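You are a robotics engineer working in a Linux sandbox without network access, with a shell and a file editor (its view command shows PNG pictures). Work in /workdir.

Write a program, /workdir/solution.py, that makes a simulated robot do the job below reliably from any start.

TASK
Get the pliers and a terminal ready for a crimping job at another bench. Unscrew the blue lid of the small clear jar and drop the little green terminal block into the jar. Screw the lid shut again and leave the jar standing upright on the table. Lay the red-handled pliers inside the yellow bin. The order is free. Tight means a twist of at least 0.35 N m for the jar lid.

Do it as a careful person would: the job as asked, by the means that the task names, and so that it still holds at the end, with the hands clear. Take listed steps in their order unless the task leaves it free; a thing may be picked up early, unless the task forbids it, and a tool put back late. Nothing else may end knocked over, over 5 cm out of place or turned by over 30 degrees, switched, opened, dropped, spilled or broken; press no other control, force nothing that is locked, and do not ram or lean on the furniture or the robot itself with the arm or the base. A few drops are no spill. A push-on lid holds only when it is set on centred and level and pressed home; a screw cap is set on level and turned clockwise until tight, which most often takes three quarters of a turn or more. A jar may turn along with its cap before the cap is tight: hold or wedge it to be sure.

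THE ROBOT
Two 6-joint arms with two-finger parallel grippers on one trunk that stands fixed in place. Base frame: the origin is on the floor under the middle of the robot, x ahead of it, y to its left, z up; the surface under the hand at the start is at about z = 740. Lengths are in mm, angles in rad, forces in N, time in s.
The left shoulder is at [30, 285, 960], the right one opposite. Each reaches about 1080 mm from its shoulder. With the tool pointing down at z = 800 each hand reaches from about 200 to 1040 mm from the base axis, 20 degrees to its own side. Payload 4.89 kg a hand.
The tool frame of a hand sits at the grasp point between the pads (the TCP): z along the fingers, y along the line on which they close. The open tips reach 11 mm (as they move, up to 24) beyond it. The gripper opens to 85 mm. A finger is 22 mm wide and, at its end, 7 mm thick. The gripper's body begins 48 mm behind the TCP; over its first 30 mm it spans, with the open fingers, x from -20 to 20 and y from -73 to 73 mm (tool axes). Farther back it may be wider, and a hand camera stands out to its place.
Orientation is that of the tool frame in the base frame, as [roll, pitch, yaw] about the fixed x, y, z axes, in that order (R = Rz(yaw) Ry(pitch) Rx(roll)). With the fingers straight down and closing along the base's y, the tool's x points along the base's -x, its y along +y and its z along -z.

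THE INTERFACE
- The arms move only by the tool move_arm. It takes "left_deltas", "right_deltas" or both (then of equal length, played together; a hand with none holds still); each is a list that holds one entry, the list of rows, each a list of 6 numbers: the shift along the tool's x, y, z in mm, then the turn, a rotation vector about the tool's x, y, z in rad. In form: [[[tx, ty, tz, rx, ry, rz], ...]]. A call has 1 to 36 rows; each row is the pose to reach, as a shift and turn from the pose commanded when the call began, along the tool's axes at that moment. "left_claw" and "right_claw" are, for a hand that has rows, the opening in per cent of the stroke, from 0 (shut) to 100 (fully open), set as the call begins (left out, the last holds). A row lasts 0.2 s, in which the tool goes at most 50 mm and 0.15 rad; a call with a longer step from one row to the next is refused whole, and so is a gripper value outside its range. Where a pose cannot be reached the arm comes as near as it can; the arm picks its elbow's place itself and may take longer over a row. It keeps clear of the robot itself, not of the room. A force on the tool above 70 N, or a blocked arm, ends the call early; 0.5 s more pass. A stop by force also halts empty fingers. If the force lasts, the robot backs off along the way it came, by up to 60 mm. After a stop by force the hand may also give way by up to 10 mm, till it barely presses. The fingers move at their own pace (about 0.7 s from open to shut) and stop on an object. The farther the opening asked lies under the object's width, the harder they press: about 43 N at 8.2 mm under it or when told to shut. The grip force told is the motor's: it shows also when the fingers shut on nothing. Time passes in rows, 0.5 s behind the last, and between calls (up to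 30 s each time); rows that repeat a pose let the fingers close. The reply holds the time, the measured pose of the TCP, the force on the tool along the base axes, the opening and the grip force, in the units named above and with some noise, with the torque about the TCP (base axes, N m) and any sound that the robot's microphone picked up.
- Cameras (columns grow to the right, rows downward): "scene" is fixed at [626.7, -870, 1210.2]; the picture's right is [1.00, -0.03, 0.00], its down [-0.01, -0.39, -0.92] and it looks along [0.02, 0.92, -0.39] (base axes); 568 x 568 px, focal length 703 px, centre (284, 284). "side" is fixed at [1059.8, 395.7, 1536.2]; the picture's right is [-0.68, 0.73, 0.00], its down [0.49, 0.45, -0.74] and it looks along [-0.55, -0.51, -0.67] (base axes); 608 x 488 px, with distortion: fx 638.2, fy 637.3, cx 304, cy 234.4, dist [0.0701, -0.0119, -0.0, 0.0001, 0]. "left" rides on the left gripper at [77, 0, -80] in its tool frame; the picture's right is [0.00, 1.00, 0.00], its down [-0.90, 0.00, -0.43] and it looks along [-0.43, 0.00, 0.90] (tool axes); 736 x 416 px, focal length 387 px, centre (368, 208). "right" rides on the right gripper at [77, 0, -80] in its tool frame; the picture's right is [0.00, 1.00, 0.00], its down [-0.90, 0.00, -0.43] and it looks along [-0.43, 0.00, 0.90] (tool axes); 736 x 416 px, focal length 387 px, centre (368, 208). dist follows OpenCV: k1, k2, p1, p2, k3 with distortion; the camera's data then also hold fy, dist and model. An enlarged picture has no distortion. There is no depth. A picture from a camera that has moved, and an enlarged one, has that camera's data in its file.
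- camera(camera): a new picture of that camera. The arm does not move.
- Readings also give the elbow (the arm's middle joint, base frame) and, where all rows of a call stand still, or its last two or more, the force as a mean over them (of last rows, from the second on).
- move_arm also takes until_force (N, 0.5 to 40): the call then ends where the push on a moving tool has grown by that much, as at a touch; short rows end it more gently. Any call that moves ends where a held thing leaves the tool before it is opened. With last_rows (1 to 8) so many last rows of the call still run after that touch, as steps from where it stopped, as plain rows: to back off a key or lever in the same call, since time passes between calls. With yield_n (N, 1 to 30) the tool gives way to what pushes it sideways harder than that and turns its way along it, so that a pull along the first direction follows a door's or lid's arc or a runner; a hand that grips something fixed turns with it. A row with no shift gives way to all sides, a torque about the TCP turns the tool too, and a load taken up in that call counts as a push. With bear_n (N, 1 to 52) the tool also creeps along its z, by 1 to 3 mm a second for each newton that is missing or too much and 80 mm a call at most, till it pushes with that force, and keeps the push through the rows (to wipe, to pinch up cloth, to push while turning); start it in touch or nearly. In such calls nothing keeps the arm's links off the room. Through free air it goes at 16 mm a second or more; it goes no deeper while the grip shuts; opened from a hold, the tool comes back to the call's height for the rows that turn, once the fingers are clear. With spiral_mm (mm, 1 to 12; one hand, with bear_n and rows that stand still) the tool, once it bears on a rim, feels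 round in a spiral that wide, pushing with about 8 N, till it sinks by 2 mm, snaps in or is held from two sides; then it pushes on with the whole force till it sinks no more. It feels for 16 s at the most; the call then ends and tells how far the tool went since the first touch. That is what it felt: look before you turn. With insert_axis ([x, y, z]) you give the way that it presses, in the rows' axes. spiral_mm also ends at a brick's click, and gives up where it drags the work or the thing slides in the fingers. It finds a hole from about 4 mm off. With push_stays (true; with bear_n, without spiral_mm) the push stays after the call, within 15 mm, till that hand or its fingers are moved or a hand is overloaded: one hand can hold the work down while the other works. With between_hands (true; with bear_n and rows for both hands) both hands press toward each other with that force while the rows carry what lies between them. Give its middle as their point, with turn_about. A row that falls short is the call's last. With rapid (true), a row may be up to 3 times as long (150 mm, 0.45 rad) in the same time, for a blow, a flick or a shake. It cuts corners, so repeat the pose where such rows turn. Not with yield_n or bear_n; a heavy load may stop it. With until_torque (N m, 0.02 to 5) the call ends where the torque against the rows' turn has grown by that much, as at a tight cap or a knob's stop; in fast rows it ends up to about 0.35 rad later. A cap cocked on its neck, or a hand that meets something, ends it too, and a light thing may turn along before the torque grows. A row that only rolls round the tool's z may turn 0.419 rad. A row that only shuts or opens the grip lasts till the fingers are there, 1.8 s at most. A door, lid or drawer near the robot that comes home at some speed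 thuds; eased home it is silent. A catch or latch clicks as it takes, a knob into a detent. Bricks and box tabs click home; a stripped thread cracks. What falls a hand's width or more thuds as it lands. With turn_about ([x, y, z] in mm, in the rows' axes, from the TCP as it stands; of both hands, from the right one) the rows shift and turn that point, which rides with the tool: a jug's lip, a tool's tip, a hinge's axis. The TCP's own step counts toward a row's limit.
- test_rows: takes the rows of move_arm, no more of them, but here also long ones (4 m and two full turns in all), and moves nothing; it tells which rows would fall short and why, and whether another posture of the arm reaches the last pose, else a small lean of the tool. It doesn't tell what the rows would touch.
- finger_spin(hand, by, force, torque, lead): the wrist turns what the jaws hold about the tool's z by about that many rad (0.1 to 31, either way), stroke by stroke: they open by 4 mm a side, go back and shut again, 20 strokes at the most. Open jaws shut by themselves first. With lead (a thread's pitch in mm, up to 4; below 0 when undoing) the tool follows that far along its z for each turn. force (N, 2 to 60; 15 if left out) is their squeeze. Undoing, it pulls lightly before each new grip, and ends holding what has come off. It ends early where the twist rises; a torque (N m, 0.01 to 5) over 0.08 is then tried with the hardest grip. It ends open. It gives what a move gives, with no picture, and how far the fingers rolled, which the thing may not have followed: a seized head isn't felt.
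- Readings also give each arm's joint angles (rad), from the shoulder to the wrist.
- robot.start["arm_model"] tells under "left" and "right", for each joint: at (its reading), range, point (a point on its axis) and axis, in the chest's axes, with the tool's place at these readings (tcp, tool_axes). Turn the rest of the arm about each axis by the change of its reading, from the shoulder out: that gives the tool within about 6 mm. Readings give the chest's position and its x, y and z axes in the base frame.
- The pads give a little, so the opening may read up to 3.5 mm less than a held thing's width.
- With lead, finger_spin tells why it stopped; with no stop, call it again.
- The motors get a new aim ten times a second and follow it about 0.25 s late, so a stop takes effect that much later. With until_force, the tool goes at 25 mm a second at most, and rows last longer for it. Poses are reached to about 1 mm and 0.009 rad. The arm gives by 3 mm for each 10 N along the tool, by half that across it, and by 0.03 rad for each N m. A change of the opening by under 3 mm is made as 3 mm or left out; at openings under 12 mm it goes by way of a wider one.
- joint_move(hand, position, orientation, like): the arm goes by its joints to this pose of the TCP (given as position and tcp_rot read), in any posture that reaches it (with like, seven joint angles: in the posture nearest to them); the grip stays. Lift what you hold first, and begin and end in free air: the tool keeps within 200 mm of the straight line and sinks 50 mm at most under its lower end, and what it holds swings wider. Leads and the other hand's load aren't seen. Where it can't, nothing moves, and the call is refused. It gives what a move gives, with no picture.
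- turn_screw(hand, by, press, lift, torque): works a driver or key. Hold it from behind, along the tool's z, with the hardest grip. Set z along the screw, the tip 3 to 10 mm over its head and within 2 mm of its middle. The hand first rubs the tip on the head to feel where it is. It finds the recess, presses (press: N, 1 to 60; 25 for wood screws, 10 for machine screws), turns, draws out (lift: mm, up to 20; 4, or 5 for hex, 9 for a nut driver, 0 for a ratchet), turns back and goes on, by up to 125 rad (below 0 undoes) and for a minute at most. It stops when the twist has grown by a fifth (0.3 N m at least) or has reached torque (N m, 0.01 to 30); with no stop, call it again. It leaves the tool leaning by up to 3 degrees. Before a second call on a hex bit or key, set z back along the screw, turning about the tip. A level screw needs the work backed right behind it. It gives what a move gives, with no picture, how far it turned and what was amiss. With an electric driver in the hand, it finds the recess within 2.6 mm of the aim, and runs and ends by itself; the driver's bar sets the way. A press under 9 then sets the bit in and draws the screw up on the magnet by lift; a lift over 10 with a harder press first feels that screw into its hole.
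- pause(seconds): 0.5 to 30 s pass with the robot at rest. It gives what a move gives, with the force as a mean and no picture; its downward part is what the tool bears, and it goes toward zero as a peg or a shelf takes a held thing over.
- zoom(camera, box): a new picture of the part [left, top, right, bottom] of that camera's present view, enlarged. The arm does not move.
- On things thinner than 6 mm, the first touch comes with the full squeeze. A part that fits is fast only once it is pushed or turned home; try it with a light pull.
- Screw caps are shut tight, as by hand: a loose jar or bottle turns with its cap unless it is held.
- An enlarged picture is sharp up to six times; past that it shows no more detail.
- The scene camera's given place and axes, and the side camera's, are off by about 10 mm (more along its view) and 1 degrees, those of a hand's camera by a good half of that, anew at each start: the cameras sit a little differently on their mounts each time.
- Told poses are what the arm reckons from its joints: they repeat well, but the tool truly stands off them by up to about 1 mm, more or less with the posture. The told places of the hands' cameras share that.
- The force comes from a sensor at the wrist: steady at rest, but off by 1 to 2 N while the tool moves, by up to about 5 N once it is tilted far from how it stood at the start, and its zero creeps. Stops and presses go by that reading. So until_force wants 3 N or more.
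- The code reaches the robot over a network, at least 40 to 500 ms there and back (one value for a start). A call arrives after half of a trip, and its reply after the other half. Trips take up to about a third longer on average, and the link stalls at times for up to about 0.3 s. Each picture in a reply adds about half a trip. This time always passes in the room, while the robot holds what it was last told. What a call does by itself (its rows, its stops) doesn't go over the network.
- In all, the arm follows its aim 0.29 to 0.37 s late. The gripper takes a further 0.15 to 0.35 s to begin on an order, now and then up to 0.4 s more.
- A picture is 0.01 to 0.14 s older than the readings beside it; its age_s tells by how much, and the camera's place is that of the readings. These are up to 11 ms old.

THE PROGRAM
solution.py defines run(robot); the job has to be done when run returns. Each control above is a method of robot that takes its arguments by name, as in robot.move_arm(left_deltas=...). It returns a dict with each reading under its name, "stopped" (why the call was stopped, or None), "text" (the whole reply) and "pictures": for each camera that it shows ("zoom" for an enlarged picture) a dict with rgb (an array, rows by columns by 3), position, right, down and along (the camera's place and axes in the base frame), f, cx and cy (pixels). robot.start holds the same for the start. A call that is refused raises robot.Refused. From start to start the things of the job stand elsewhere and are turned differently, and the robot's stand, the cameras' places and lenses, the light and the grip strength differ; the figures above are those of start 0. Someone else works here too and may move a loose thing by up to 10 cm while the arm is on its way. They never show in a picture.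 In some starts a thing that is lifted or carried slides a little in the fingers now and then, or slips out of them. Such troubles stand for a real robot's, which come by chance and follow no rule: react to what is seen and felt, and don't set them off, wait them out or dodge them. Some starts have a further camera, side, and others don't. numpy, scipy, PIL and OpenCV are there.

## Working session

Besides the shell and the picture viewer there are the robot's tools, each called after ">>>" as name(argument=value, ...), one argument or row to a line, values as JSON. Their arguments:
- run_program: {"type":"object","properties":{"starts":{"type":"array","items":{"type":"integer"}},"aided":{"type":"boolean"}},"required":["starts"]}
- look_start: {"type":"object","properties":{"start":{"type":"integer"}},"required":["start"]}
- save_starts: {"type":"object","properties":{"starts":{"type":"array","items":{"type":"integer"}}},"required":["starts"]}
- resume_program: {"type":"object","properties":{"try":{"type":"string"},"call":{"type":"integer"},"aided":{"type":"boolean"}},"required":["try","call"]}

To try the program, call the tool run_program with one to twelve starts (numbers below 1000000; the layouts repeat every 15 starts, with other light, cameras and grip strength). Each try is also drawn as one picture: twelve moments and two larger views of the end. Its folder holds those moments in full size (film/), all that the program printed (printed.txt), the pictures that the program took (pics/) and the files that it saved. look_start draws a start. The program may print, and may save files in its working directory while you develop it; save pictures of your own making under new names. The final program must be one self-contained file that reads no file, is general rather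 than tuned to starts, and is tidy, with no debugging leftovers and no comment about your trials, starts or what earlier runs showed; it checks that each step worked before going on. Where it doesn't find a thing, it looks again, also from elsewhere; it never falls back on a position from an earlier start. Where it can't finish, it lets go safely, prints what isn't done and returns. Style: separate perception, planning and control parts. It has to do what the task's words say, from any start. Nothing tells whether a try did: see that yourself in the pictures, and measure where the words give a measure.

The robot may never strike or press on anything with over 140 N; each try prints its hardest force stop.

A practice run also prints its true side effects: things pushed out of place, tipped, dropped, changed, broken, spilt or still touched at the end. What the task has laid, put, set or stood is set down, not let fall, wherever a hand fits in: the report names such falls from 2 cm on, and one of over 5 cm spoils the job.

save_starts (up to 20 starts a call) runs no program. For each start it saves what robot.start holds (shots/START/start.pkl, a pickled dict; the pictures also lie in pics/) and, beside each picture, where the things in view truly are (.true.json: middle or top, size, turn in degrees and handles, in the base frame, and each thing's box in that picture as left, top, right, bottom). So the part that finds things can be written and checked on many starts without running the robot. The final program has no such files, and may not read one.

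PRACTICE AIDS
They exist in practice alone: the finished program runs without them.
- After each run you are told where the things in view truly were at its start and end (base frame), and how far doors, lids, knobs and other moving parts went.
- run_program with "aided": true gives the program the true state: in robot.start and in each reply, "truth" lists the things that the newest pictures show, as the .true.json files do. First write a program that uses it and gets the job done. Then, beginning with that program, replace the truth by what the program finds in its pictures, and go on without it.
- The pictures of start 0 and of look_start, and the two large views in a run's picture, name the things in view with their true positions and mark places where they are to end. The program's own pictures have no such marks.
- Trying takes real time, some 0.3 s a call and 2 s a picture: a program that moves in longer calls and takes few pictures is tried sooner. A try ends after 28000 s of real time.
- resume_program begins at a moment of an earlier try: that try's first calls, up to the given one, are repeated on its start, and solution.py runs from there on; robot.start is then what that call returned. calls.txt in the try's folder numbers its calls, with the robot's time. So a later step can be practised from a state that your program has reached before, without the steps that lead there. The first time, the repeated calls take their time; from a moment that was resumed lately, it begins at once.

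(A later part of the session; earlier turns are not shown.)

>>> run_program(
  starts=[0],
  aided=true,
)

```text
start 0: the program crashed; ended at 1407 s after 852 calls; force stops 0; side effects: parts jar/cap is still touched; picture: runs/010_start0/film.png
truly, at the start (base frame, mm): parts jar middle [650.0, 0.0, 775.0], turned -90.0 degrees; terminal block middle [755.0, -163.0, 745.0], turned 156.0 degrees; pliers middle [807.0, -266.0, 748.0], turned -94.0 degrees; parts bin middle [607.0, 185.0, 802.0], turned 95.0 degrees; jar lid middle [650.0, 0.0, 807.0], turned -90.0 degrees; claw finger middle [825.0, 146.0, 828.0], turned to 17.5 degrees (shut 0.0, open 35.0); stripboard middle [725.0, -245.0, 748.0], turned -84.0 degrees; claw boom middle [836.0, 238.0, 826.0], turned to -0.0 degrees (shut -25.0, open 50.0); claw wrist middle [839.0, 185.0, 815.0], turned to 0.0 degrees (shut -75.0, open 75.0); claw thumb middle [865.0, 146.0, 828.0], turned to 17.5 degrees (shut 0.0, open 35.0); claw turntable middle [841.0, 285.0, 815.0], turned to -0.0 degrees (shut -75.0, open 75.0)
truly, at the end (base frame, mm): parts jar middle [650.0, 0.0, 775.0], turned -91.0 degrees; terminal block middle [652.0, 0.0, 749.0], turned 147.0 degrees; pliers middle [617.0, 194.0, 752.0], turned -175.0 degrees; parts bin middle [607.0, 185.0, 802.0], turned 95.0 degrees; jar lid middle [857.0, 310.0, 981.0], turned -19.0 degrees; claw turntable middle [841.0, 285.0, 815.0], turned to -0.0 degrees (shut -75.0, open 75.0); claw boom middle [836.0, 238.0, 826.0], turned to -0.0 degrees (shut -25.0, open 50.0); claw wrist middle [839.0, 185.0, 815.0], turned to 0.0 degrees (shut -75.0, open 75.0); servo lead rig plug middle [866.0, 337.0, 762.0], turned -90.0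 degrees; servo claw rig middle [845.0, 285.0, 765.0], turned -90.0 degrees; claw thumb middle [865.0, 146.0, 828.0], turned to 17.5 degrees (shut 0.0, open 35.0); claw finger middle [825.0, 146.0, 828.0], turned to 17.5 degrees (shut 0.0, open 35.0); green test lead middle [981.0, 290.0, 763.0]; white test lead middle [1029.0, 261.0, 762.0]; servo lead middle [893.0, 552.0, 760.0]; claw knob middle [783.0, 594.0, 769.0], turned to 0.0 degrees (shut -150.0, open 150.0)
truly, parts that move: claw finger turns from 0 (shut) to 35 (open) degrees: 17.5 at the start, 17.5 to 17.5 on the way, 17.5 at the end; claw boom turns from -25 (shut) to 50 (open) degrees: -0 at the start, -0 to -0 on the way, -0 at the end; claw wrist turns from -75 (shut) to 75 (open) degrees: 0 at the start, 0 to 0 on the way, 0 at the end; claw thumb turns from 0 (shut) to 35 (open) degrees: 17.5 at the start, 17.5 to 17.5 on the way, 17.5 at the end; claw turntable turns from -75 (shut) to 75 (open) degrees: -0 at the start, -0 to -0 on the way, -0 at the end; tester slider slides from 0 (shut) to 10 (open) mm: -0 at the start, -0 to -0 on the way, -0 at the end; claw knob turns from -150 (shut) to 150 (open) degrees: 0 at the start, 0 to 0 on the way, 0 at the end; tilt knob turns from -150 (shut) to 150 (open) degrees: -50 at the start, -50 to -50 on the way, -50 at the end
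close_jar: the lid is not where it should be
close_jar: the lid is nowhere to be seen
close_jar: the lid is nowhere to be seen
close_jar: the lid is nowhere to be seen
Traceback (most recent call last):
  File "/workdir/dev/sol.py", line 1044, in take
    self.locate(kind)
    ~~~~~~~~~~~^^^^^^
  File "/workdir/dev/sol.py", line 745, in locate
    self.places[kind.name] = self.search(kind.name, find, confirm, self.places.get(kind.name))
                             ~~~~~~~~~~~^^^^^^^^^^^^^^^^^^^^^^^^^^^^^^^^^^^^^^^^^^^^^^^^^^^^^^
  File "/workdir/dev/sol.py", line 735, in search
    raise Trouble(f"the {name} is nowhere to be seen")
sol.Trouble: the lid is nowhere to be seen

During handling of the above exception, another exception occurred:

Traceback (most recent call last):
  File "/workdir/dev/wrap.py", line 42, in run
    try: sol.run(Spy(robot,log))
         ~~~~~~~^^^^^^^^^^^^^^^^
  File "/workdir/dev/sol.py", line 1141, in run
    job.load_jar()
    ~~~~~~~~~~~~^^
  File "/workdir/dev/sol.py", line 1133, in load_jar
    persist(self.close_jar, tidy=self.empty_hands)
    ~~~~~~~^^^^^^^^^^^^^^^^^^^^^^^^^^^^^^^^^^^^^^^
  File "/workdir/dev/sol.py", line 665, in persist
    return step(*arguments)
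  File "/workdir/dev/sol.py", line 1120, in close_jar
    self.take(LID)
    ~~~~~~~~~^^^^^
  File "/workdir/dev/sol.py", line 1047, in take
    self.locate(kind)
    ~~~~~~~~~~~^^^^^^
  File "/workdir/dev/sol.py", line 745, in locate
    self.places[kind.name] = self.search(kind.name, find, confirm, self.places.get(kind.name))
                             ~~~~~~~~~~~^^^^^^^^^^^^^^^^^^^^^^^^^^^^^^^^^^^^^^^^^^^^^^^^^^^^^^
  File "/workdir/dev/sol.py", line 735, in search
    raise Trouble(f"the {name} is nowhere to be seen")
sol.Trouble: the lid is nowhere to be seen
```

```bash
cd /workdir; grep -v "test_rows.*every row" runs/010_start0/log.txt | sed -n 1,330p | cut -c1-230 | grep -v "calibrate_camera" | sed 's/travel>move/tm/; s/stow_pliers>//; s/load_jar>//' | head -170
```

```text
1 use>park>tm  left  t=3.4 [429.5, 560.2, 1119.7] h=179.9 l=0.0 F=[-0.1, -0.3, -0.1] T=[0.04, -0.01, 0.0] gap=85.3 left joints allow a turn about the tool's z of: [2.269, -3.665]
        * parts jar [650.0, 0.0, 775.0] -90.0 0
        * terminal block [755.0, -163.0, 745.0] 156.0 0
        * pliers [807.0, -266.0, 748.0] -94.0 1
        * parts bin [607.0, 185.0, 802.0] 95.0 0
        * jar lid [650.0, 0.0, 807.0] -90.0 0
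3 search>look_at>tm  right  t=6.4 [774.8, -182.3, 1036.1] h=-161.6 l=22.0 F=[0.5, 0.1, -1.0] T=[-0.03, 0.11, 0.01] gap=85.3 right joints allow a turn about the tool's z of: [3.142, -2.793]
4 locate_jar>search>look_at>look camera right {'camera': 'right'} 
      = find_lid Thing(place=([655.11,   7.18, 819.23]), yaw=0.0)
5 confirm>look_at>first_reached>can_reach test_rows right  right hand would fall short: row 1 (row 1: joint 3 at its end (1 is at the shoulder); short by 12.0 mm and 0.0
7 confirm>look_at>tm  right  t=11.6 [668.4, 58.4, 976.1] h=-104.6 l=22.1 F=[0.9, 0.6, -1.9] T=[-0.17, 0.16, -0.07] gap=85.3 right joints allow a turn about the tool's z of: [3.665, -2.269]
8 search>confirm>look_at>look camera right {'camera': 'right'} 
      = find_lid Thing(place=([647.1 ,   7.76, 818.56]), yaw=0.0)
      = calibrate (([-3.4 , -2.5 ,  2.58, 12.47, -5.05, -1.58]), ([650.21,   1.38, 814.18]), np.float64(0.2595161150682266))
34 use>park>tm  right  t=55.0 [430.6, -560.5, 1121.2] h=-179.9 l=0.2 F=[-0.2, 0.5, -0.4] T=[-0.06, -0.04, -0.01] gap=85.3 right joints allow a turn about the tool's z of: [3.665, -2.269]
36 confirm>look_at>tm  left  t=60.1 [694.3, -28.0, 971.0] h=144.6 l=21.9 F=[-0.6, 1.0, -0.3] T=[-0.16, -0.03, 0.02] gap=85.3 left joints allow a turn about the tool's z of: [2.793, -3.142]
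37 search>confirm>look_at>look camera left {'camera': 'left'} 
      = find_lid Thing(place=([648.  ,  -2.63, 827.63]), yaw=0.0)
      = calibrate (([ 2.07, -1.24, 12.48, -5.61,  5.67,  5.53]), ([650.7 ,  -0.2 , 813.29]), np.float64(0.2646347896919128))
63 use>park>tm  left  t=101.8 [432.3, 561.0, 1120.2] h=179.6 l=0.2 F=[0.3, 0.0, -0.3] T=[0.01, 0.03, -0.01] gap=85.3 left joints allow a turn about the tool's z of: [2.269, -3.665]
64 use>park>tm  left  t=103.5 [430.4, 559.9, 1120.2] h=-179.9 l=0.4 F=[0.1, 0.0, -0.1] T=[0.01, 0.01, -0.01] gap=85.3 left joints allow a turn about the tool's z of: [2.269, -3.665]
66 search>look_at>tm  right  t=108.0 [775.2, -180.9, 1038.0] h=-161.5 l=21.8 F=[0.6, 0.0, -0.9] T=[0.0, 0.11, -0.03] gap=85.3 right joints allow a turn about the tool's z of: [3.142, -2.793]
67 locate_bin>search>look_at>look camera right {'camera': 'right'} 
      = find_bin (Thing(place=([ 745.15, -176.3 ,  740.74]), yaw=np.float64(1.7050190389929551)), np.float64(0.04375))
68 use>park>tm  right  t=112.9 [429.9, -560.1, 1120.1] h=179.9 l=0.1 F=[0.3, 0.1, -0.1] T=[-0.01, 0.06, 0.0] gap=85.3 right joints allow a turn about the tool's z of: [3.665, -2.269]
69 sight_bin>look_at>first_reached>can_reach test_rows left  left hand would fall short: row 3 (row 3: joint 3 at its end (1 is at the shoulder); short by 161.0 mm and 0.0
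71 sight_bin>look_at>tm  left  t=120.5 [695.6, -183.0, 1004.5] h=7.9 l=22.1 F=[0.3, 0.7, 0.1] T=[-0.09, 0.03, -0.05] gap=85.3 left joints allow a turn about the tool's z of: [0.698, -5.411]
72 sight_bin>look_at>tm  left  t=122.1 [694.2, -183.7, 1001.8] h=7.8 l=22.1 F=[0.4, 0.9, -0.4] T=[-0.11, 0.02, -0.06] gap=85.3 left joints allow a turn about the tool's z of: [0.698, -5.411]
73 search>sight_bin>look_at>look camera left {'camera': 'left'} 
      = find_bin (Thing(place=([ 740.99, -171.58,  740.74]), yaw=np.float64(-1.44692075255804)), np.float64(0.025))
74 sight_bin>look_at>first_reached>can_reach test_rows left  left hand would fall short: row 2, 3, 4 (row 2: joint 3 at its end (1 is at the shoulder); short by 16.0 mm an
76 sight_bin>look_at>tm  left  t=125.4 [690.3, -178.2, 1001.6] h=6.8 l=21.7 F=[0.8, 0.4, -0.1] T=[-0.05, 0.09, -0.02] gap=85.3 left joints allow a turn about the tool's z of: [0.524, -5.411]
77 search>sight_bin>look_at>look camera left {'camera': 'left'} 
      = find_bin (Thing(place=([608.5 , 185.2 , 740.74]), yaw=np.float64(3.22742007824031)), np.float64(0.50625))
79 sight_bin>look_at>tm  left  t=131.1 [611.8, 134.7, 1000.7] h=94.9 l=21.9 F=[-0.3, 0.9, -0.4] T=[-0.09, -0.02, -0.02] gap=85.3 left joints allow a turn about the tool's z of: [1.92, -4.014]
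80 search>sight_bin>look_at>look camera left {'camera': 'left'} 
      = find_bin (Thing(place=([607.71, 184.91, 740.74]), yaw=np.float64(0.08330216410343327)), np.float64(1.0))
81 use>park>tm  left  t=136.2 [428.9, 559.2, 1120.0] h=-179.8 l=0.2 F=[0.1, -0.3, -0.3] T=[0.04, 0.0, 0.0] gap=85.3 left joints allow a turn about the tool's z of: [2.269, -3.665]
83 search>look_at>tm  right  t=140.7 [774.6, -181.2, 1038.1] h=-161.4 l=21.7 F=[0.6, 0.0, -1.0] T=[-0.02, 0.12, -0.01] gap=85.3 right joints allow a turn about the tool's z of: [3.142, -2.793]
84 locate>search>look_at>look camera right {'camera': 'right'} 
      = find_pliers Thing(place=([ 815.16, -266.63,  740.74]), yaw=np.float64(-1.6359656476027942))
85 confirm>look_at>first_reached>can_reach test_rows right  right hand would fall short: row 1, 2 (row 1: joint 3 at its end (1 is at the shoulder); short by 111.0 mm and
87 confirm>look_at>tm  right  t=146.4 [847.8, -225.6, 926.7] h=-128.3 l=22.1 F=[0.7, 0.5, -1.4] T=[-0.1, 0.13, -0.03] gap=85.3 right joints allow a turn about the tool's z of: [3.665, -2.269]
88 search>confirm>look_at>look camera right {'camera': 'right'} 
      = find_pliers Thing(place=([ 815.18, -266.6 ,  740.74]), yaw=np.float64(-1.6404195331966784))
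92 pick>tm  right  t=152.8 [814.4, -270.4, 931.3] h=-94.0 l=0.3 F=[0.2, 0.4, -0.4] T=[-0.02, 0.04, -0.01] gap=85.3 right joints allow a turn about the tool's z of: [4.538, -1.571]
93 pick>grip  right {'right_claw': 75.29411764705883} t=155.1 [814.4, -270.3, 931.3] h=-94.1 l=0.3 F=[0.3, 0.2, -0.5] T=[-0.01, 0.06, -0.02] gap=64.5 right joints allow a turn about the tool's z of: [4.538, -1.571]
94 pick>touch>move  right {'until_force': 8} t=160.2 [814.9, -270.0, 838.1] h=-94.1 l=0.2 F=[-0.1, 0.0, 0.1] T=[0.02, -0.02, 0.0] gap=64.5 right joints allow a turn about the tool's z of: [4.538, -1.571]
95 pick>touch>move  right {'until_force': 6} t=164.3 [815.1, -270.1, 818.3] h=-94.1 l=0.2 F=[0.1, -0.1, 0.1] T=[0.03, 0.01, -0.01] gap=64.5 right joints allow a turn about the tool's z of: [4.538, -1.571]
96 pick>look camera right {'camera': 'right'} 
      = find_pliers Thing(place=([ 815.13, -265.65,  740.74]), yaw=np.float64(-1.6380014484486871))
98 pick>move  right  t=168.0 [814.9, -270.2, 818.1] h=-93.7 l=0.2 F=[-0.1, -0.2, -0.1] T=[0.04, -0.02, 0.0] gap=64.5 right joints allow a turn about the tool's z of: [4.538, -1.571]
99 pick>touch>move  right {'until_force': 6.0} t=171.3 [814.5, -269.4, 773.4] h=-93.7 l=0.2 F=[-0.1, -0.2, 0.1] T=[0.02, 0.0, -0.01] gap=64.5 right joints allow a turn about the tool's z of: [4.538, -1.571]
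100 pick>touch>move  right {'until_force': 4.0} t=174.7 [814.6, -269.3, 758.0] h=-94.0 l=0.1 F=[-0.1, 0.3, 0.3] T=[-0.02, 0.0, -0.01] gap=64.5 right joints allow a turn about the tool's z of: [4.538, -1.571] stopped in
101 pick>move  right  t=176.4 [814.6, -269.3, 762.8] h=-94.0 l=0.1 F=[-0.2, -0.1, -0.6] T=[0.02, -0.03, 0.0] gap=64.5 right joints allow a turn about the tool's z of: [4.538, -1.571]
102 pick>grip  right {'right_claw': 0.0} t=178.9 [814.7, -269.3, 762.9] h=-94.0 l=0.1 F=[-0.3, 0.1, -0.5] T=[0.0, -0.03, 0.0] gap=49.1 right joints allow a turn about the tool's z of: [4.538, -1.571]
103 pick>rise>move  right  t=180.9 [814.3, -269.5, 782.8] h=-94.0 l=0.1 F=[0.0, 0.0, -2.8] T=[-0.02, 0.0, -0.02] gap=49.1 right joints allow a turn about the tool's z of: [4.538, -1.571]
        * pliers [807.0, -266.0, 768.0] -94.0 1
104 pick>rise>move  right  t=183.6 [815.4, -270.7, 930.3] h=-94.0 l=0.1 F=[0.4, 0.0, -2.8] T=[-0.02, 0.08, 0.0] gap=49.1 right joints allow a turn about the tool's z of: [4.538, -1.571]
        * pliers [808.0, -267.0, 915.0] -94.0 1
105 sight_bin>look_at>first_reached>can_reach test_rows right  right hand would fall short: row 2 (row 2: joint 3 at its end (1 is at the shoulder); short by 70.0 mm and 0.0
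107 sight_bin>look_at>tm  right  t=190.9 [612.2, 134.1, 1003.2] h=94.9 l=22.4 F=[-0.6, -0.9, -1.2] T=[0.1, -0.08, -0.03] gap=49.1 right joints allow a turn about the tool's z of: [1.047, -5.061]
        * pliers [619.0, 137.0, 988.0] 95.0 23
108 sight_bin>look_at>look camera right {'camera': 'right'} 
        * pliers [620.0, 137.0, 988.0] 95.0 23
      = find_bin (Thing(place=([607.25, 186.84, 740.74]), yaw=np.float64(3.224857720898246)), np.float64(1.0))
110 carry>tm  right  t=196.7 [613.6, 186.5, 930.7] h=-175.6 l=0.3 F=[-0.3, 0.0, -2.0] T=[-0.01, -0.02, -0.01] gap=49.1 right joints allow a turn about the tool's z of: [2.443, -3.491]
        * pliers [617.0, 194.0, 915.0] -176.0 5
111 look camera right {'camera': 'right'} 
112 set_down>carry>tm  right  t=198.9 [612.8, 188.2, 931.0] h=-175.1 l=0.3 F=[-0.1, 0.1, -2.3] T=[0.01, 0.01, 0.0] gap=49.1 right joints allow a turn about the tool's z of: [2.443, -3.491]
        * pliers [616.0, 196.0, 915.0] -175.0 5
113 set_down>touch>move  right {'until_force': 6.0} t=206.4 [613.0, 187.0, 777.2] h=-175.1 l=0.1 F=[0.0, 0.2, -1.8] T=[0.0, 0.01, 0.02] gap=49.1 right joints allow a turn about the tool's z of: [2.443, -3.491]
        * pliers [616.0, 195.0, 762.0] -175.0 5
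114 set_down>touch>move  right {'until_force': 4.0} t=209.2 [612.9, 187.1, 768.3] h=-175.1 l=0.2 F=[0.0, 0.7, -2.0] T=[-0.11, 0.03, 0.01] gap=49.1 right joints allow a turn about the tool's z of: [2.443, -3.491] stoppe
        * pliers [616.0, 195.0, 753.0] -175.0 5
115 set_down>grip  right {'right_claw': 70.70588235294117} t=211.7 [613.3, 186.2, 768.4] h=-175.1 l=0.2 F=[0.1, 0.2, -0.1] T=[-0.04, 0.03, 0.0] gap=60.1 right joints allow a turn about the tool's z of: [2.443, -3.491]
        * pliers [617.0, 194.0, 752.0] -175.0 1
116 set_down>rise>move  right  t=213.8 [613.5, 186.2, 788.0] h=-175.1 l=0.2 F=[-0.2, -0.1, -0.5] T=[0.01, -0.02, -0.01] gap=60.1 right joints allow a turn about the tool's z of: [2.443, -3.491]
117 set_down>rise>move  right  t=216.4 [613.5, 186.9, 930.5] h=-175.1 l=0.2 F=[-0.1, 0.0, -0.5] T=[0.01, -0.03, -0.02] gap=60.1 right joints allow a turn about the tool's z of: [2.443, -3.491]
118 check_pliers>look_at>first_reached>can_reach test_rows right  right hand would fall short: row 1, 2 (row 1: joint 3 at its end (1 is at the shoulder); short by 4.0 mm and 0
119 check_pliers>look_at>first_reached>can_reach test_rows right  right hand would fall short: row 2 (row 2: joint 3 at its end (1 is at the shoulder); short by 31.0 mm and 0.6
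120 check_pliers>look_at>first_reached>can_reach test_rows right  right hand would fall short: row 1 (row 1: joint 3 at its end (1 is at the shoulder); short by 29.0 mm and 0.1
122 check_pliers>look_at>tm  right  t=220.9 [610.8, 190.6, 984.2] h=-132.3 l=10.1 F=[0.5, 0.5, -1.0] T=[-0.07, 0.1, -0.02] gap=60.1 right joints allow a turn about the tool's z of: [3.142, -2.793]
123 check_pliers>look_at>look camera right {'camera': 'right'} 
      = find_pliers Thing(place=([615.85, 188.57, 743.74]), yaw=np.float64(-3.0573231966832983))
125 search>look_at>tm  right  t=226.7 [775.9, -181.2, 1037.2] h=-161.3 l=22.2 F=[0.9, 0.5, -0.9] T=[-0.06, 0.19, -0.01] gap=60.1 right joints allow a turn about the tool's z of: [3.142, -2.793]
126 locate>search>look_at>look camera right {'camera': 'right'} 
      = find_terminal Thing(place=([ 755.47, -161.33,  740.74]), yaw=np.float64(-0.4006055174580534))
128 confirm>look_at>tm  right  t=230.2 [805.6, -143.0, 926.6] h=-160.0 l=21.9 F=[0.9, 0.0, -0.7] T=[0.0, 0.16, -0.05] gap=60.1 right joints allow a turn about the tool's z of: [3.142, -2.793]
129 search>confirm>look_at>look camera right {'camera': 'right'} 
      = find_terminal Thing(place=([ 755.18, -161.93,  740.74]), yaw=np.float64(2.726334356166292))
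132 choose_spot>look_at>tm  right  t=234.9 [558.0, -78.8, 1037.9] h=-145.2 l=22.3 F=[0.8, 0.3, -1.6] T=[-0.07, 0.19, -0.04] gap=60.1 right joints allow a turn about the tool's z of: [3.142, -2.793]
133 bring_near>choose_spot>look_at>look camera right {'camera': 'right'} 
136 bring_near>pick>tm  right  t=239.9 [755.2, -162.0, 931.7] h=156.1 l=0.3 F=[-0.4, 0.2, -0.4] T=[-0.04, -0.05, -0.02] gap=60.1 right joints allow a turn about the tool's z of: [2.443, -3.491]
137 stage>bring_near>pick>grip  right {'right_claw': 32.94117647058823} t=242.4 [755.2, -161.9, 931.8] h=156.1 l=0.3 F=[-0.5, 0.3, -0.2] T=[-0.05, -0.08, -0.01] gap=28.1 right joints allow a turn about the tool's z of: [2.443, -3.
138 bring_near>pick>touch>move  right {'until_force': 8} t=247.4 [755.5, -161.9, 840.7] h=156.1 l=0.3 F=[0.0, 0.1, 0.1] T=[0.01, 0.0, 0.01] gap=28.1 right joints allow a turn about the tool's z of: [2.443, -3.491]
139 bring_near>pick>touch>move  right {'until_force': 6} t=251.3 [755.3, -161.8, 821.9] h=156.1 l=0.2 F=[0.3, -0.1, 0.3] T=[0.02, 0.04, -0.01] gap=28.1 right joints allow a turn about the tool's z of: [2.443, -3.491]
140 stage>bring_near>pick>look camera right {'camera': 'right'} 
      = find_terminal Thing(place=([ 755.37, -161.7 ,  740.74]), yaw=np.float64(2.7318277565027387))
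142 stage>bring_near>pick>move  right  t=254.1 [755.3, -161.7, 822.0] h=156.6 l=0.4 F=[0.0, -0.1, 0.4] T=[0.03, 0.0, -0.03] gap=28.1 right joints allow a turn about the tool's z of: [2.443, -3.491]
143 bring_near>pick>touch>move  right {'until_force': 6.0} t=257.3 [754.6, -161.5, 775.9] h=156.6 l=0.4 F=[0.1, -0.1, 0.0] T=[0.02, 0.03, 0.02] gap=28.1 right joints allow a turn about the tool's z of: [2.443, -3.491]
144 bring_near>pick>touch>move  right {'until_force': 4.0} t=260.4 [755.8, -161.6, 763.8] h=156.6 l=0.2 F=[0.1, 0.2, 1.0] T=[-0.05, 0.03, 0.03] gap=28.1 right joints allow a turn about the tool's z of: [2.443, -3.491] stopped in r
145 stage>bring_near>pick>move  right  t=262.1 [755.5, -161.5, 766.0] h=156.6 l=0.2 F=[0.2, 0.2, -0.4] T=[-0.02, 0.03, 0.0] gap=28.1 right joints allow a turn about the tool's z of: [2.443, -3.491]
146 stage>bring_near>pick>grip  right {'right_claw': 0.0} t=264.6 [755.5, -161.5, 766.0] h=156.6 l=0.2 F=[0.2, 0.0, -0.2] T=[0.0, 0.03, 0.0] gap=8.1 right joints allow a turn about the tool's z of: [2.443, -3.491]
        * terminal block [756.0, -162.0, 745.0] 157.0 0
147 bring_near>pick>rise>move  right  t=266.6 [755.5, -161.7, 785.5] h=156.6 l=0.2 F=[-0.1, 0.2, -0.3] T=[-0.02, -0.04, -0.02] gap=8.1 right joints allow a turn about the tool's z of: [2.443, -3.491]
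        * terminal block [755.0, -162.0, 765.0] 157.0 0
148 bring_near>pick>rise>move  right  t=269.3 [755.5, -160.7, 930.9] h=156.6 l=0.2 F=[0.1, 0.1, -0.6] T=[-0.03, 0.01, -0.03] gap=8.1 right joints allow a turn about the tool's z of: [2.443, -3.491]
        * terminal block [755.0, -161.0, 910.0] 157.0 0
150 set_down>carry>tm  right  t=272.9 [510.6, -111.2, 931.0] h=90.2 l=0.4 F=[0.1, -0.1, -0.5] T=[0.04, 0.02, -0.03] gap=8.1 right joints allow a turn about the tool's z of: [1.047, -4.887]
        * terminal block [511.0, -111.0, 910.0] 90.0 0
151 bring_near>set_down>touch>move  right {'until_force': 6.0} t=280.4 [510.9, -109.7, 778.5] h=90.3 l=0.4 F=[0.1, 0.3, -0.1] T=[-0.04, 0.0, -0.01] gap=8.1 right joints allow a turn about the tool's z of: [1.047, -4.887]
        * terminal block [511.0, -110.0, 758.0] 90.0 0
152 bring_near>set_down>touch>move  right {'until_force': 4.0} t=283.4 [511.3, -109.9, 765.7] h=89.8 l=0.4 F=[0.1, -0.1, 0.4] T=[0.03, 0.0, -0.01] gap=8.1 right joints allow a turn about the tool's z of: [1.047, -4.887] stopped in
        * terminal block [511.0, -110.0, 745.0] 90.0 0
153 stage>bring_near>set_down>grip  right {'right_claw': 22.47058823529412} t=285.4 [511.2, -109.9, 765.7] h=89.8 l=0.4 F=[-0.1, -0.2, -0.2] T=[0.02, 0.0, -0.01] gap=18.7 right joints allow a turn about the tool's z of: [1.047, -4
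154 bring_near>set_down>rise>move  right  t=287.4 [511.3, -109.8, 785.1] h=89.8 l=0.4 F=[0.0, 0.1, -0.6] T=[-0.01, -0.02, -0.02] gap=18.7 right joints allow a turn about the tool's z of: [1.047, -4.887]
155 bring_near>set_down>rise>move  right  t=290.1 [510.7, -110.9, 931.2] h=89.8 l=0.4 F=[0.2, -0.1, -0.6] T=[0.03, 0.05, -0.02] gap=18.7 right joints allow a turn about the tool's z of: [1.047, -4.887]
157 confirm>look_at>tm  right  t=295.9 [693.5, 29.6, 970.2] h=-144.3 l=22.0 F=[0.4, 0.4, -1.4] T=[-0.09, 0.14, -0.02] gap=18.7 right joints allow a turn about the tool's z of: [3.142, -2.793]
158 search>confirm>look_at>look camera right {'camera': 'right'} 
      = find_lid Thing(place=([650.32,   1.14, 816.08]), yaw=0.0)
160 hold_jar>grip  right {'right_claw': 100.0} t=299.5 [693.5, 29.6, 970.2] h=-144.3 l=22.0 F=[0.4, 0.3, -1.5] T=[-0.08, 0.15, -0.02] gap=85.3 right joints allow a turn about the tool's z of: [3.142, -2.793]
161 hold_jar>tm  right  t=307.1 [654.7, -30.0, 877.2] h=97.5 l=72.2 F=[-1.8, -0.9, 0.4] T=[-0.07, -0.08, -0.18] gap=85.3 right joints allow a turn about the tool's z of: [1.745, -4.363]
162 hold_jar>look camera right {'camera': 'right'} 
      = find_lid Thing(place=([650.12,   1.28, 815.14]), yaw=0.0)
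163 hold_jar>move  right  t=309.4 [650.9, -6.6, 857.3] h=97.4 l=71.7 F=[-1.3, -1.0, 0.7] T=[-0.1, -0.07, -0.14] gap=85.3 right joints allow a turn about the tool's z of: [1.571, -4.363]
164 hold_jar>touch>move  right {'until_force': 6.0} t=313.1 [651.2, -5.3, 802.0] h=97.5 l=72.2 F=[-1.6, -1.0, 1.0] T=[-0.11, -0.08, -0.17] gap=85.3 right joints allow a turn about the tool's z of: [1.571, -4.363]
165 hold_jar>touch>move  right {'until_force': 4.0} t=317.1 [651.2, -5.3, 782.1] h=97.5 l=72.2 F=[-1.5, -0.2, 0.9] T=[-0.14, -0.07, -0.13] gap=85.3 right joints allow a turn about the tool's z of: [1.571, -4.363]
166 hold_jar>grip  right {'right_claw': 0.0} t=319.6 [651.3, -5.3, 782.0] h=97.6 l=72.0 F=[-1.5, -0.8, 1.0] T=[-0.13, -0.08, -0.17] gap=59.3 right joints allow a turn about the tool's z of: [1.571, -4.363]
        * parts jar [651.0, 0.0, 775.0] -90.0 0
        * jar lid [651.0, 0.0, 807.0] -90.0 0
168 choose_spot>look_at>tm  left  t=324.4 [563.4, -26.8, 1036.6] h=138.6 l=21.9 F=[-0.7, 1.4, -0.1] T=[-0.2, -0.05, 0.01] gap=85.3 left joints allow a turn about the tool's z of: [2.793, -3.142]
169 open_jar>choose_spot>look_at>look camera left {'camera': 'left'} 
171 open_jar>unscrew>grip  left {'left_claw': 100.0} t=327.2 [563.5, -26.6, 1036.6] h=138.6 l=21.9 F=[-0.8, 1.2, -0.1] T=[-0.17, -0.07, 0.0] gap=85.3 left joints allow a turn about the tool's z of: [2.793, -3.142]
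172 open_jar>unscrew>tm  left  t=331.1 [650.7, 0.8, 880.3] h=97.5 l=0.1 F=[0.0, 0.2, 0.0] T=[-0.02, 0.0, -0.01] gap=85.3 left joints allow a turn about the tool's z of: [1.92, -4.014]
173 open_jar>unscrew>measure_lid>look camera left {'camera': 'left'} 
      = find_lid Thing(place=([651.63,  -0.3 , 813.26]), yaw=0.0)
174 open_jar>unscrew>move  left  t=334.1 [651.3, -0.0, 877.3] h=60.6 l=0.1 F=[0.1, 0.2, 0.0] T=[-0.04, 0.02, -0.01] gap=85.3 left joints allow a turn about the tool's z of: [1.396, -4.712]
175 open_jar>unscrew>touch>move  left {'until_force': 6.0} t=337.0 [652.1, -0.4, 842.4] h=60.6 l=0.1 F=[0.1, 0.1, 0.4] T=[-0.01, 0.01, 0.02] gap=85.3 left joints allow a turn about the tool's z of: [1.396, -4.712]
176 open_jar>unscrew>touch>move  left {'until_force': 4.0} t=341.1 [651.3, -0.5, 821.7] h=60.6 l=0.1 F=[-0.2, 0.2, 0.2] T=[-0.04, -0.02, 0.01] gap=85.3 left joints allow a turn about the tool's z of: [1.396, -4.712]
177 open_jar>unscrew>measure_lid>look camera left {'camera': 'left'} 
      = find_lid Thing(place=([651.98,  -0.04, 813.56]), yaw=0.0)
178 open_jar>unscrew>grip  left {'left_claw': 0.0} t=344.1 [651.2, -0.4, 821.9] h=60.6 l=0.3 F=[-3.1, 0.3, 1.2] T=[0.08, 0.32, 0.0] gap=60.3 left joints allow a turn about the tool's z of: [1.396, -4.712]
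179 open_jar>unscrew>move  left  t=348.6 [651.6, -0.2, 823.2] h=134.5 l=0.1 F=[-3.6, 0.8, -0.8] T=[-0.08, 0.01, -0.06] gap=60.3 left joints allow a turn about the tool's z of: [2.618, -3.316]
        * jar lid [651.0, 0.0, 808.0] -17.0 0
180 open_jar>unscrew>grip  left {'left_claw': 88.23529411764706} t=350.9 [652.4, -0.3, 823.2] h=134.5 l=0.1 F=[-0.2, 0.2, 0.0] T=[-0.04, 0.0, -0.01] gap=75.1 left joints allow a turn about the tool's z of: [2.618, -3.316]
181 open_jar>unscrew>move  left  t=354.4 [651.9, -0.2, 823.7] h=60.6 l=0.1 F=[-0.3, 0.2, -0.2] T=[-0.03, -0.03, -0.01] gap=75.1 left joints allow a turn about the tool's z of: [1.396, -4.712]
182 open_jar>unscrew>grip  left {'left_claw': 0.0} t=356.8 [651.0, -0.4, 823.9] h=60.6 l=0.1 F=[-1.1, 2.8, 0.4] T=[-0.01, 0.02, 0.01] gap=60.1 left joints allow a turn about the tool's z of: [1.396, -4.712]
        * jar lid [651.0, -1.0, 808.0] -17.0 0
183 open_jar>unscrew>move  left  t=361.3 [650.8, -0.3, 824.8] h=134.6 l=0.1 F=[-4.7, 1.7, 2.4] T=[-0.11, 0.17, -0.06] gap=60.1 left joints allow a turn about the tool's z of: [2.618, -3.316]
        * jar lid [651.0, 0.0, 809.0] 57.0 0
184 open_jar>unscrew>grip  left {'left_claw': 88.23529411764706} t=364.4 [650.3, -0.2, 824.7] h=134.6 l=0.1 F=[-0.3, 0.4, -0.3] T=[-0.06, -0.04, 0.01] gap=74.9 left joints allow a turn about the tool's z of: [2.618, -3.31
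        * parts jar [650.0, 0.0, 775.0] -90.0 0
        * jar lid [650.0, 0.0, 809.0] 57.0 0
185 open_jar>unscrew>measure_lid>look camera left {'camera': 'left'} 
      = find_lid Thing(place=([650.96,   0.02, 814.96]), yaw=0.0)
186 open_jar>unscrew>move  left  t=368.4 [652.2, -0.3, 823.8] h=60.7 l=0.2 F=[-0.1, 0.5, -0.1] T=[-0.08, -0.01, -0.01] gap=74.9 left joints allow a turn about the tool's z of: [1.396, -4.712]
        * parts jar [650.0, 0.0, 775.0] -91.0 0
187 open_jar>unscrew>grip  left {'left_claw': 0.0} t=370.9 [651.4, -0.1, 824.0] h=60.7 l=0.2 F=[-2.5, 1.2, 0.8] T=[-0.04, 0.34, -0.02] gap=60.3 left joints allow a turn about the tool's z of: [1.396, -4.712]
        * parts jar [651.0, -1.0, 775.0] -91.0 0
        * jar lid [651.0, -1.0, 809.0] 57.0 0
188 open_jar>unscrew>move  left  t=375.4 [650.5, 0.0, 824.6] h=134.4 l=0.1 F=[-4.6, 1.0, 0.5] T=[0.0, 0.18, -0.08] gap=60.3 left joints allow a turn about the tool's z of: [2.618, -3.316]
        * parts jar [651.0, -1.0, 775.0] -90.0 0
        * jar lid [651.0, -1.0, 810.0] 131.0 0
189 open_jar>unscrew>grip  left {'left_claw': 88.23529411764706} t=378.9 [649.7, 0.3, 824.5] h=134.4 l=0.1 F=[0.0, 0.3, -0.1] T=[-0.04, 0.0, -0.01] gap=75.1 left joints allow a turn about the tool's z of: [2.618, -3.316]
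        * parts jar [650.0, 0.0, 775.0] -91.0 0
        * jar lid [650.0, 0.0, 810.0] 131.0 0
190 open_jar>unscrew>move  left  t=382.3 [653.4, -0.4, 825.0] h=60.6 l=0.6 F=[-0.1, 0.3, -0.1] T=[-0.05, -0.02, -0.01] gap=75.1 left joints allow a turn about the tool's z of: [1.396, -4.712]
191 open_jar>unscrew>grip  left {'left_claw': 0.0} t=384.8 [652.0, 0.0, 825.2] h=60.6 l=0.1 F=[-3.3, 2.9, 1.2] T=[-0.03, 0.02, -0.01] gap=60.8 left joints allow a turn about the tool's z of: [1.396, -4.712]
        * parts jar [651.0, -1.0, 775.0] -91.0 0
```

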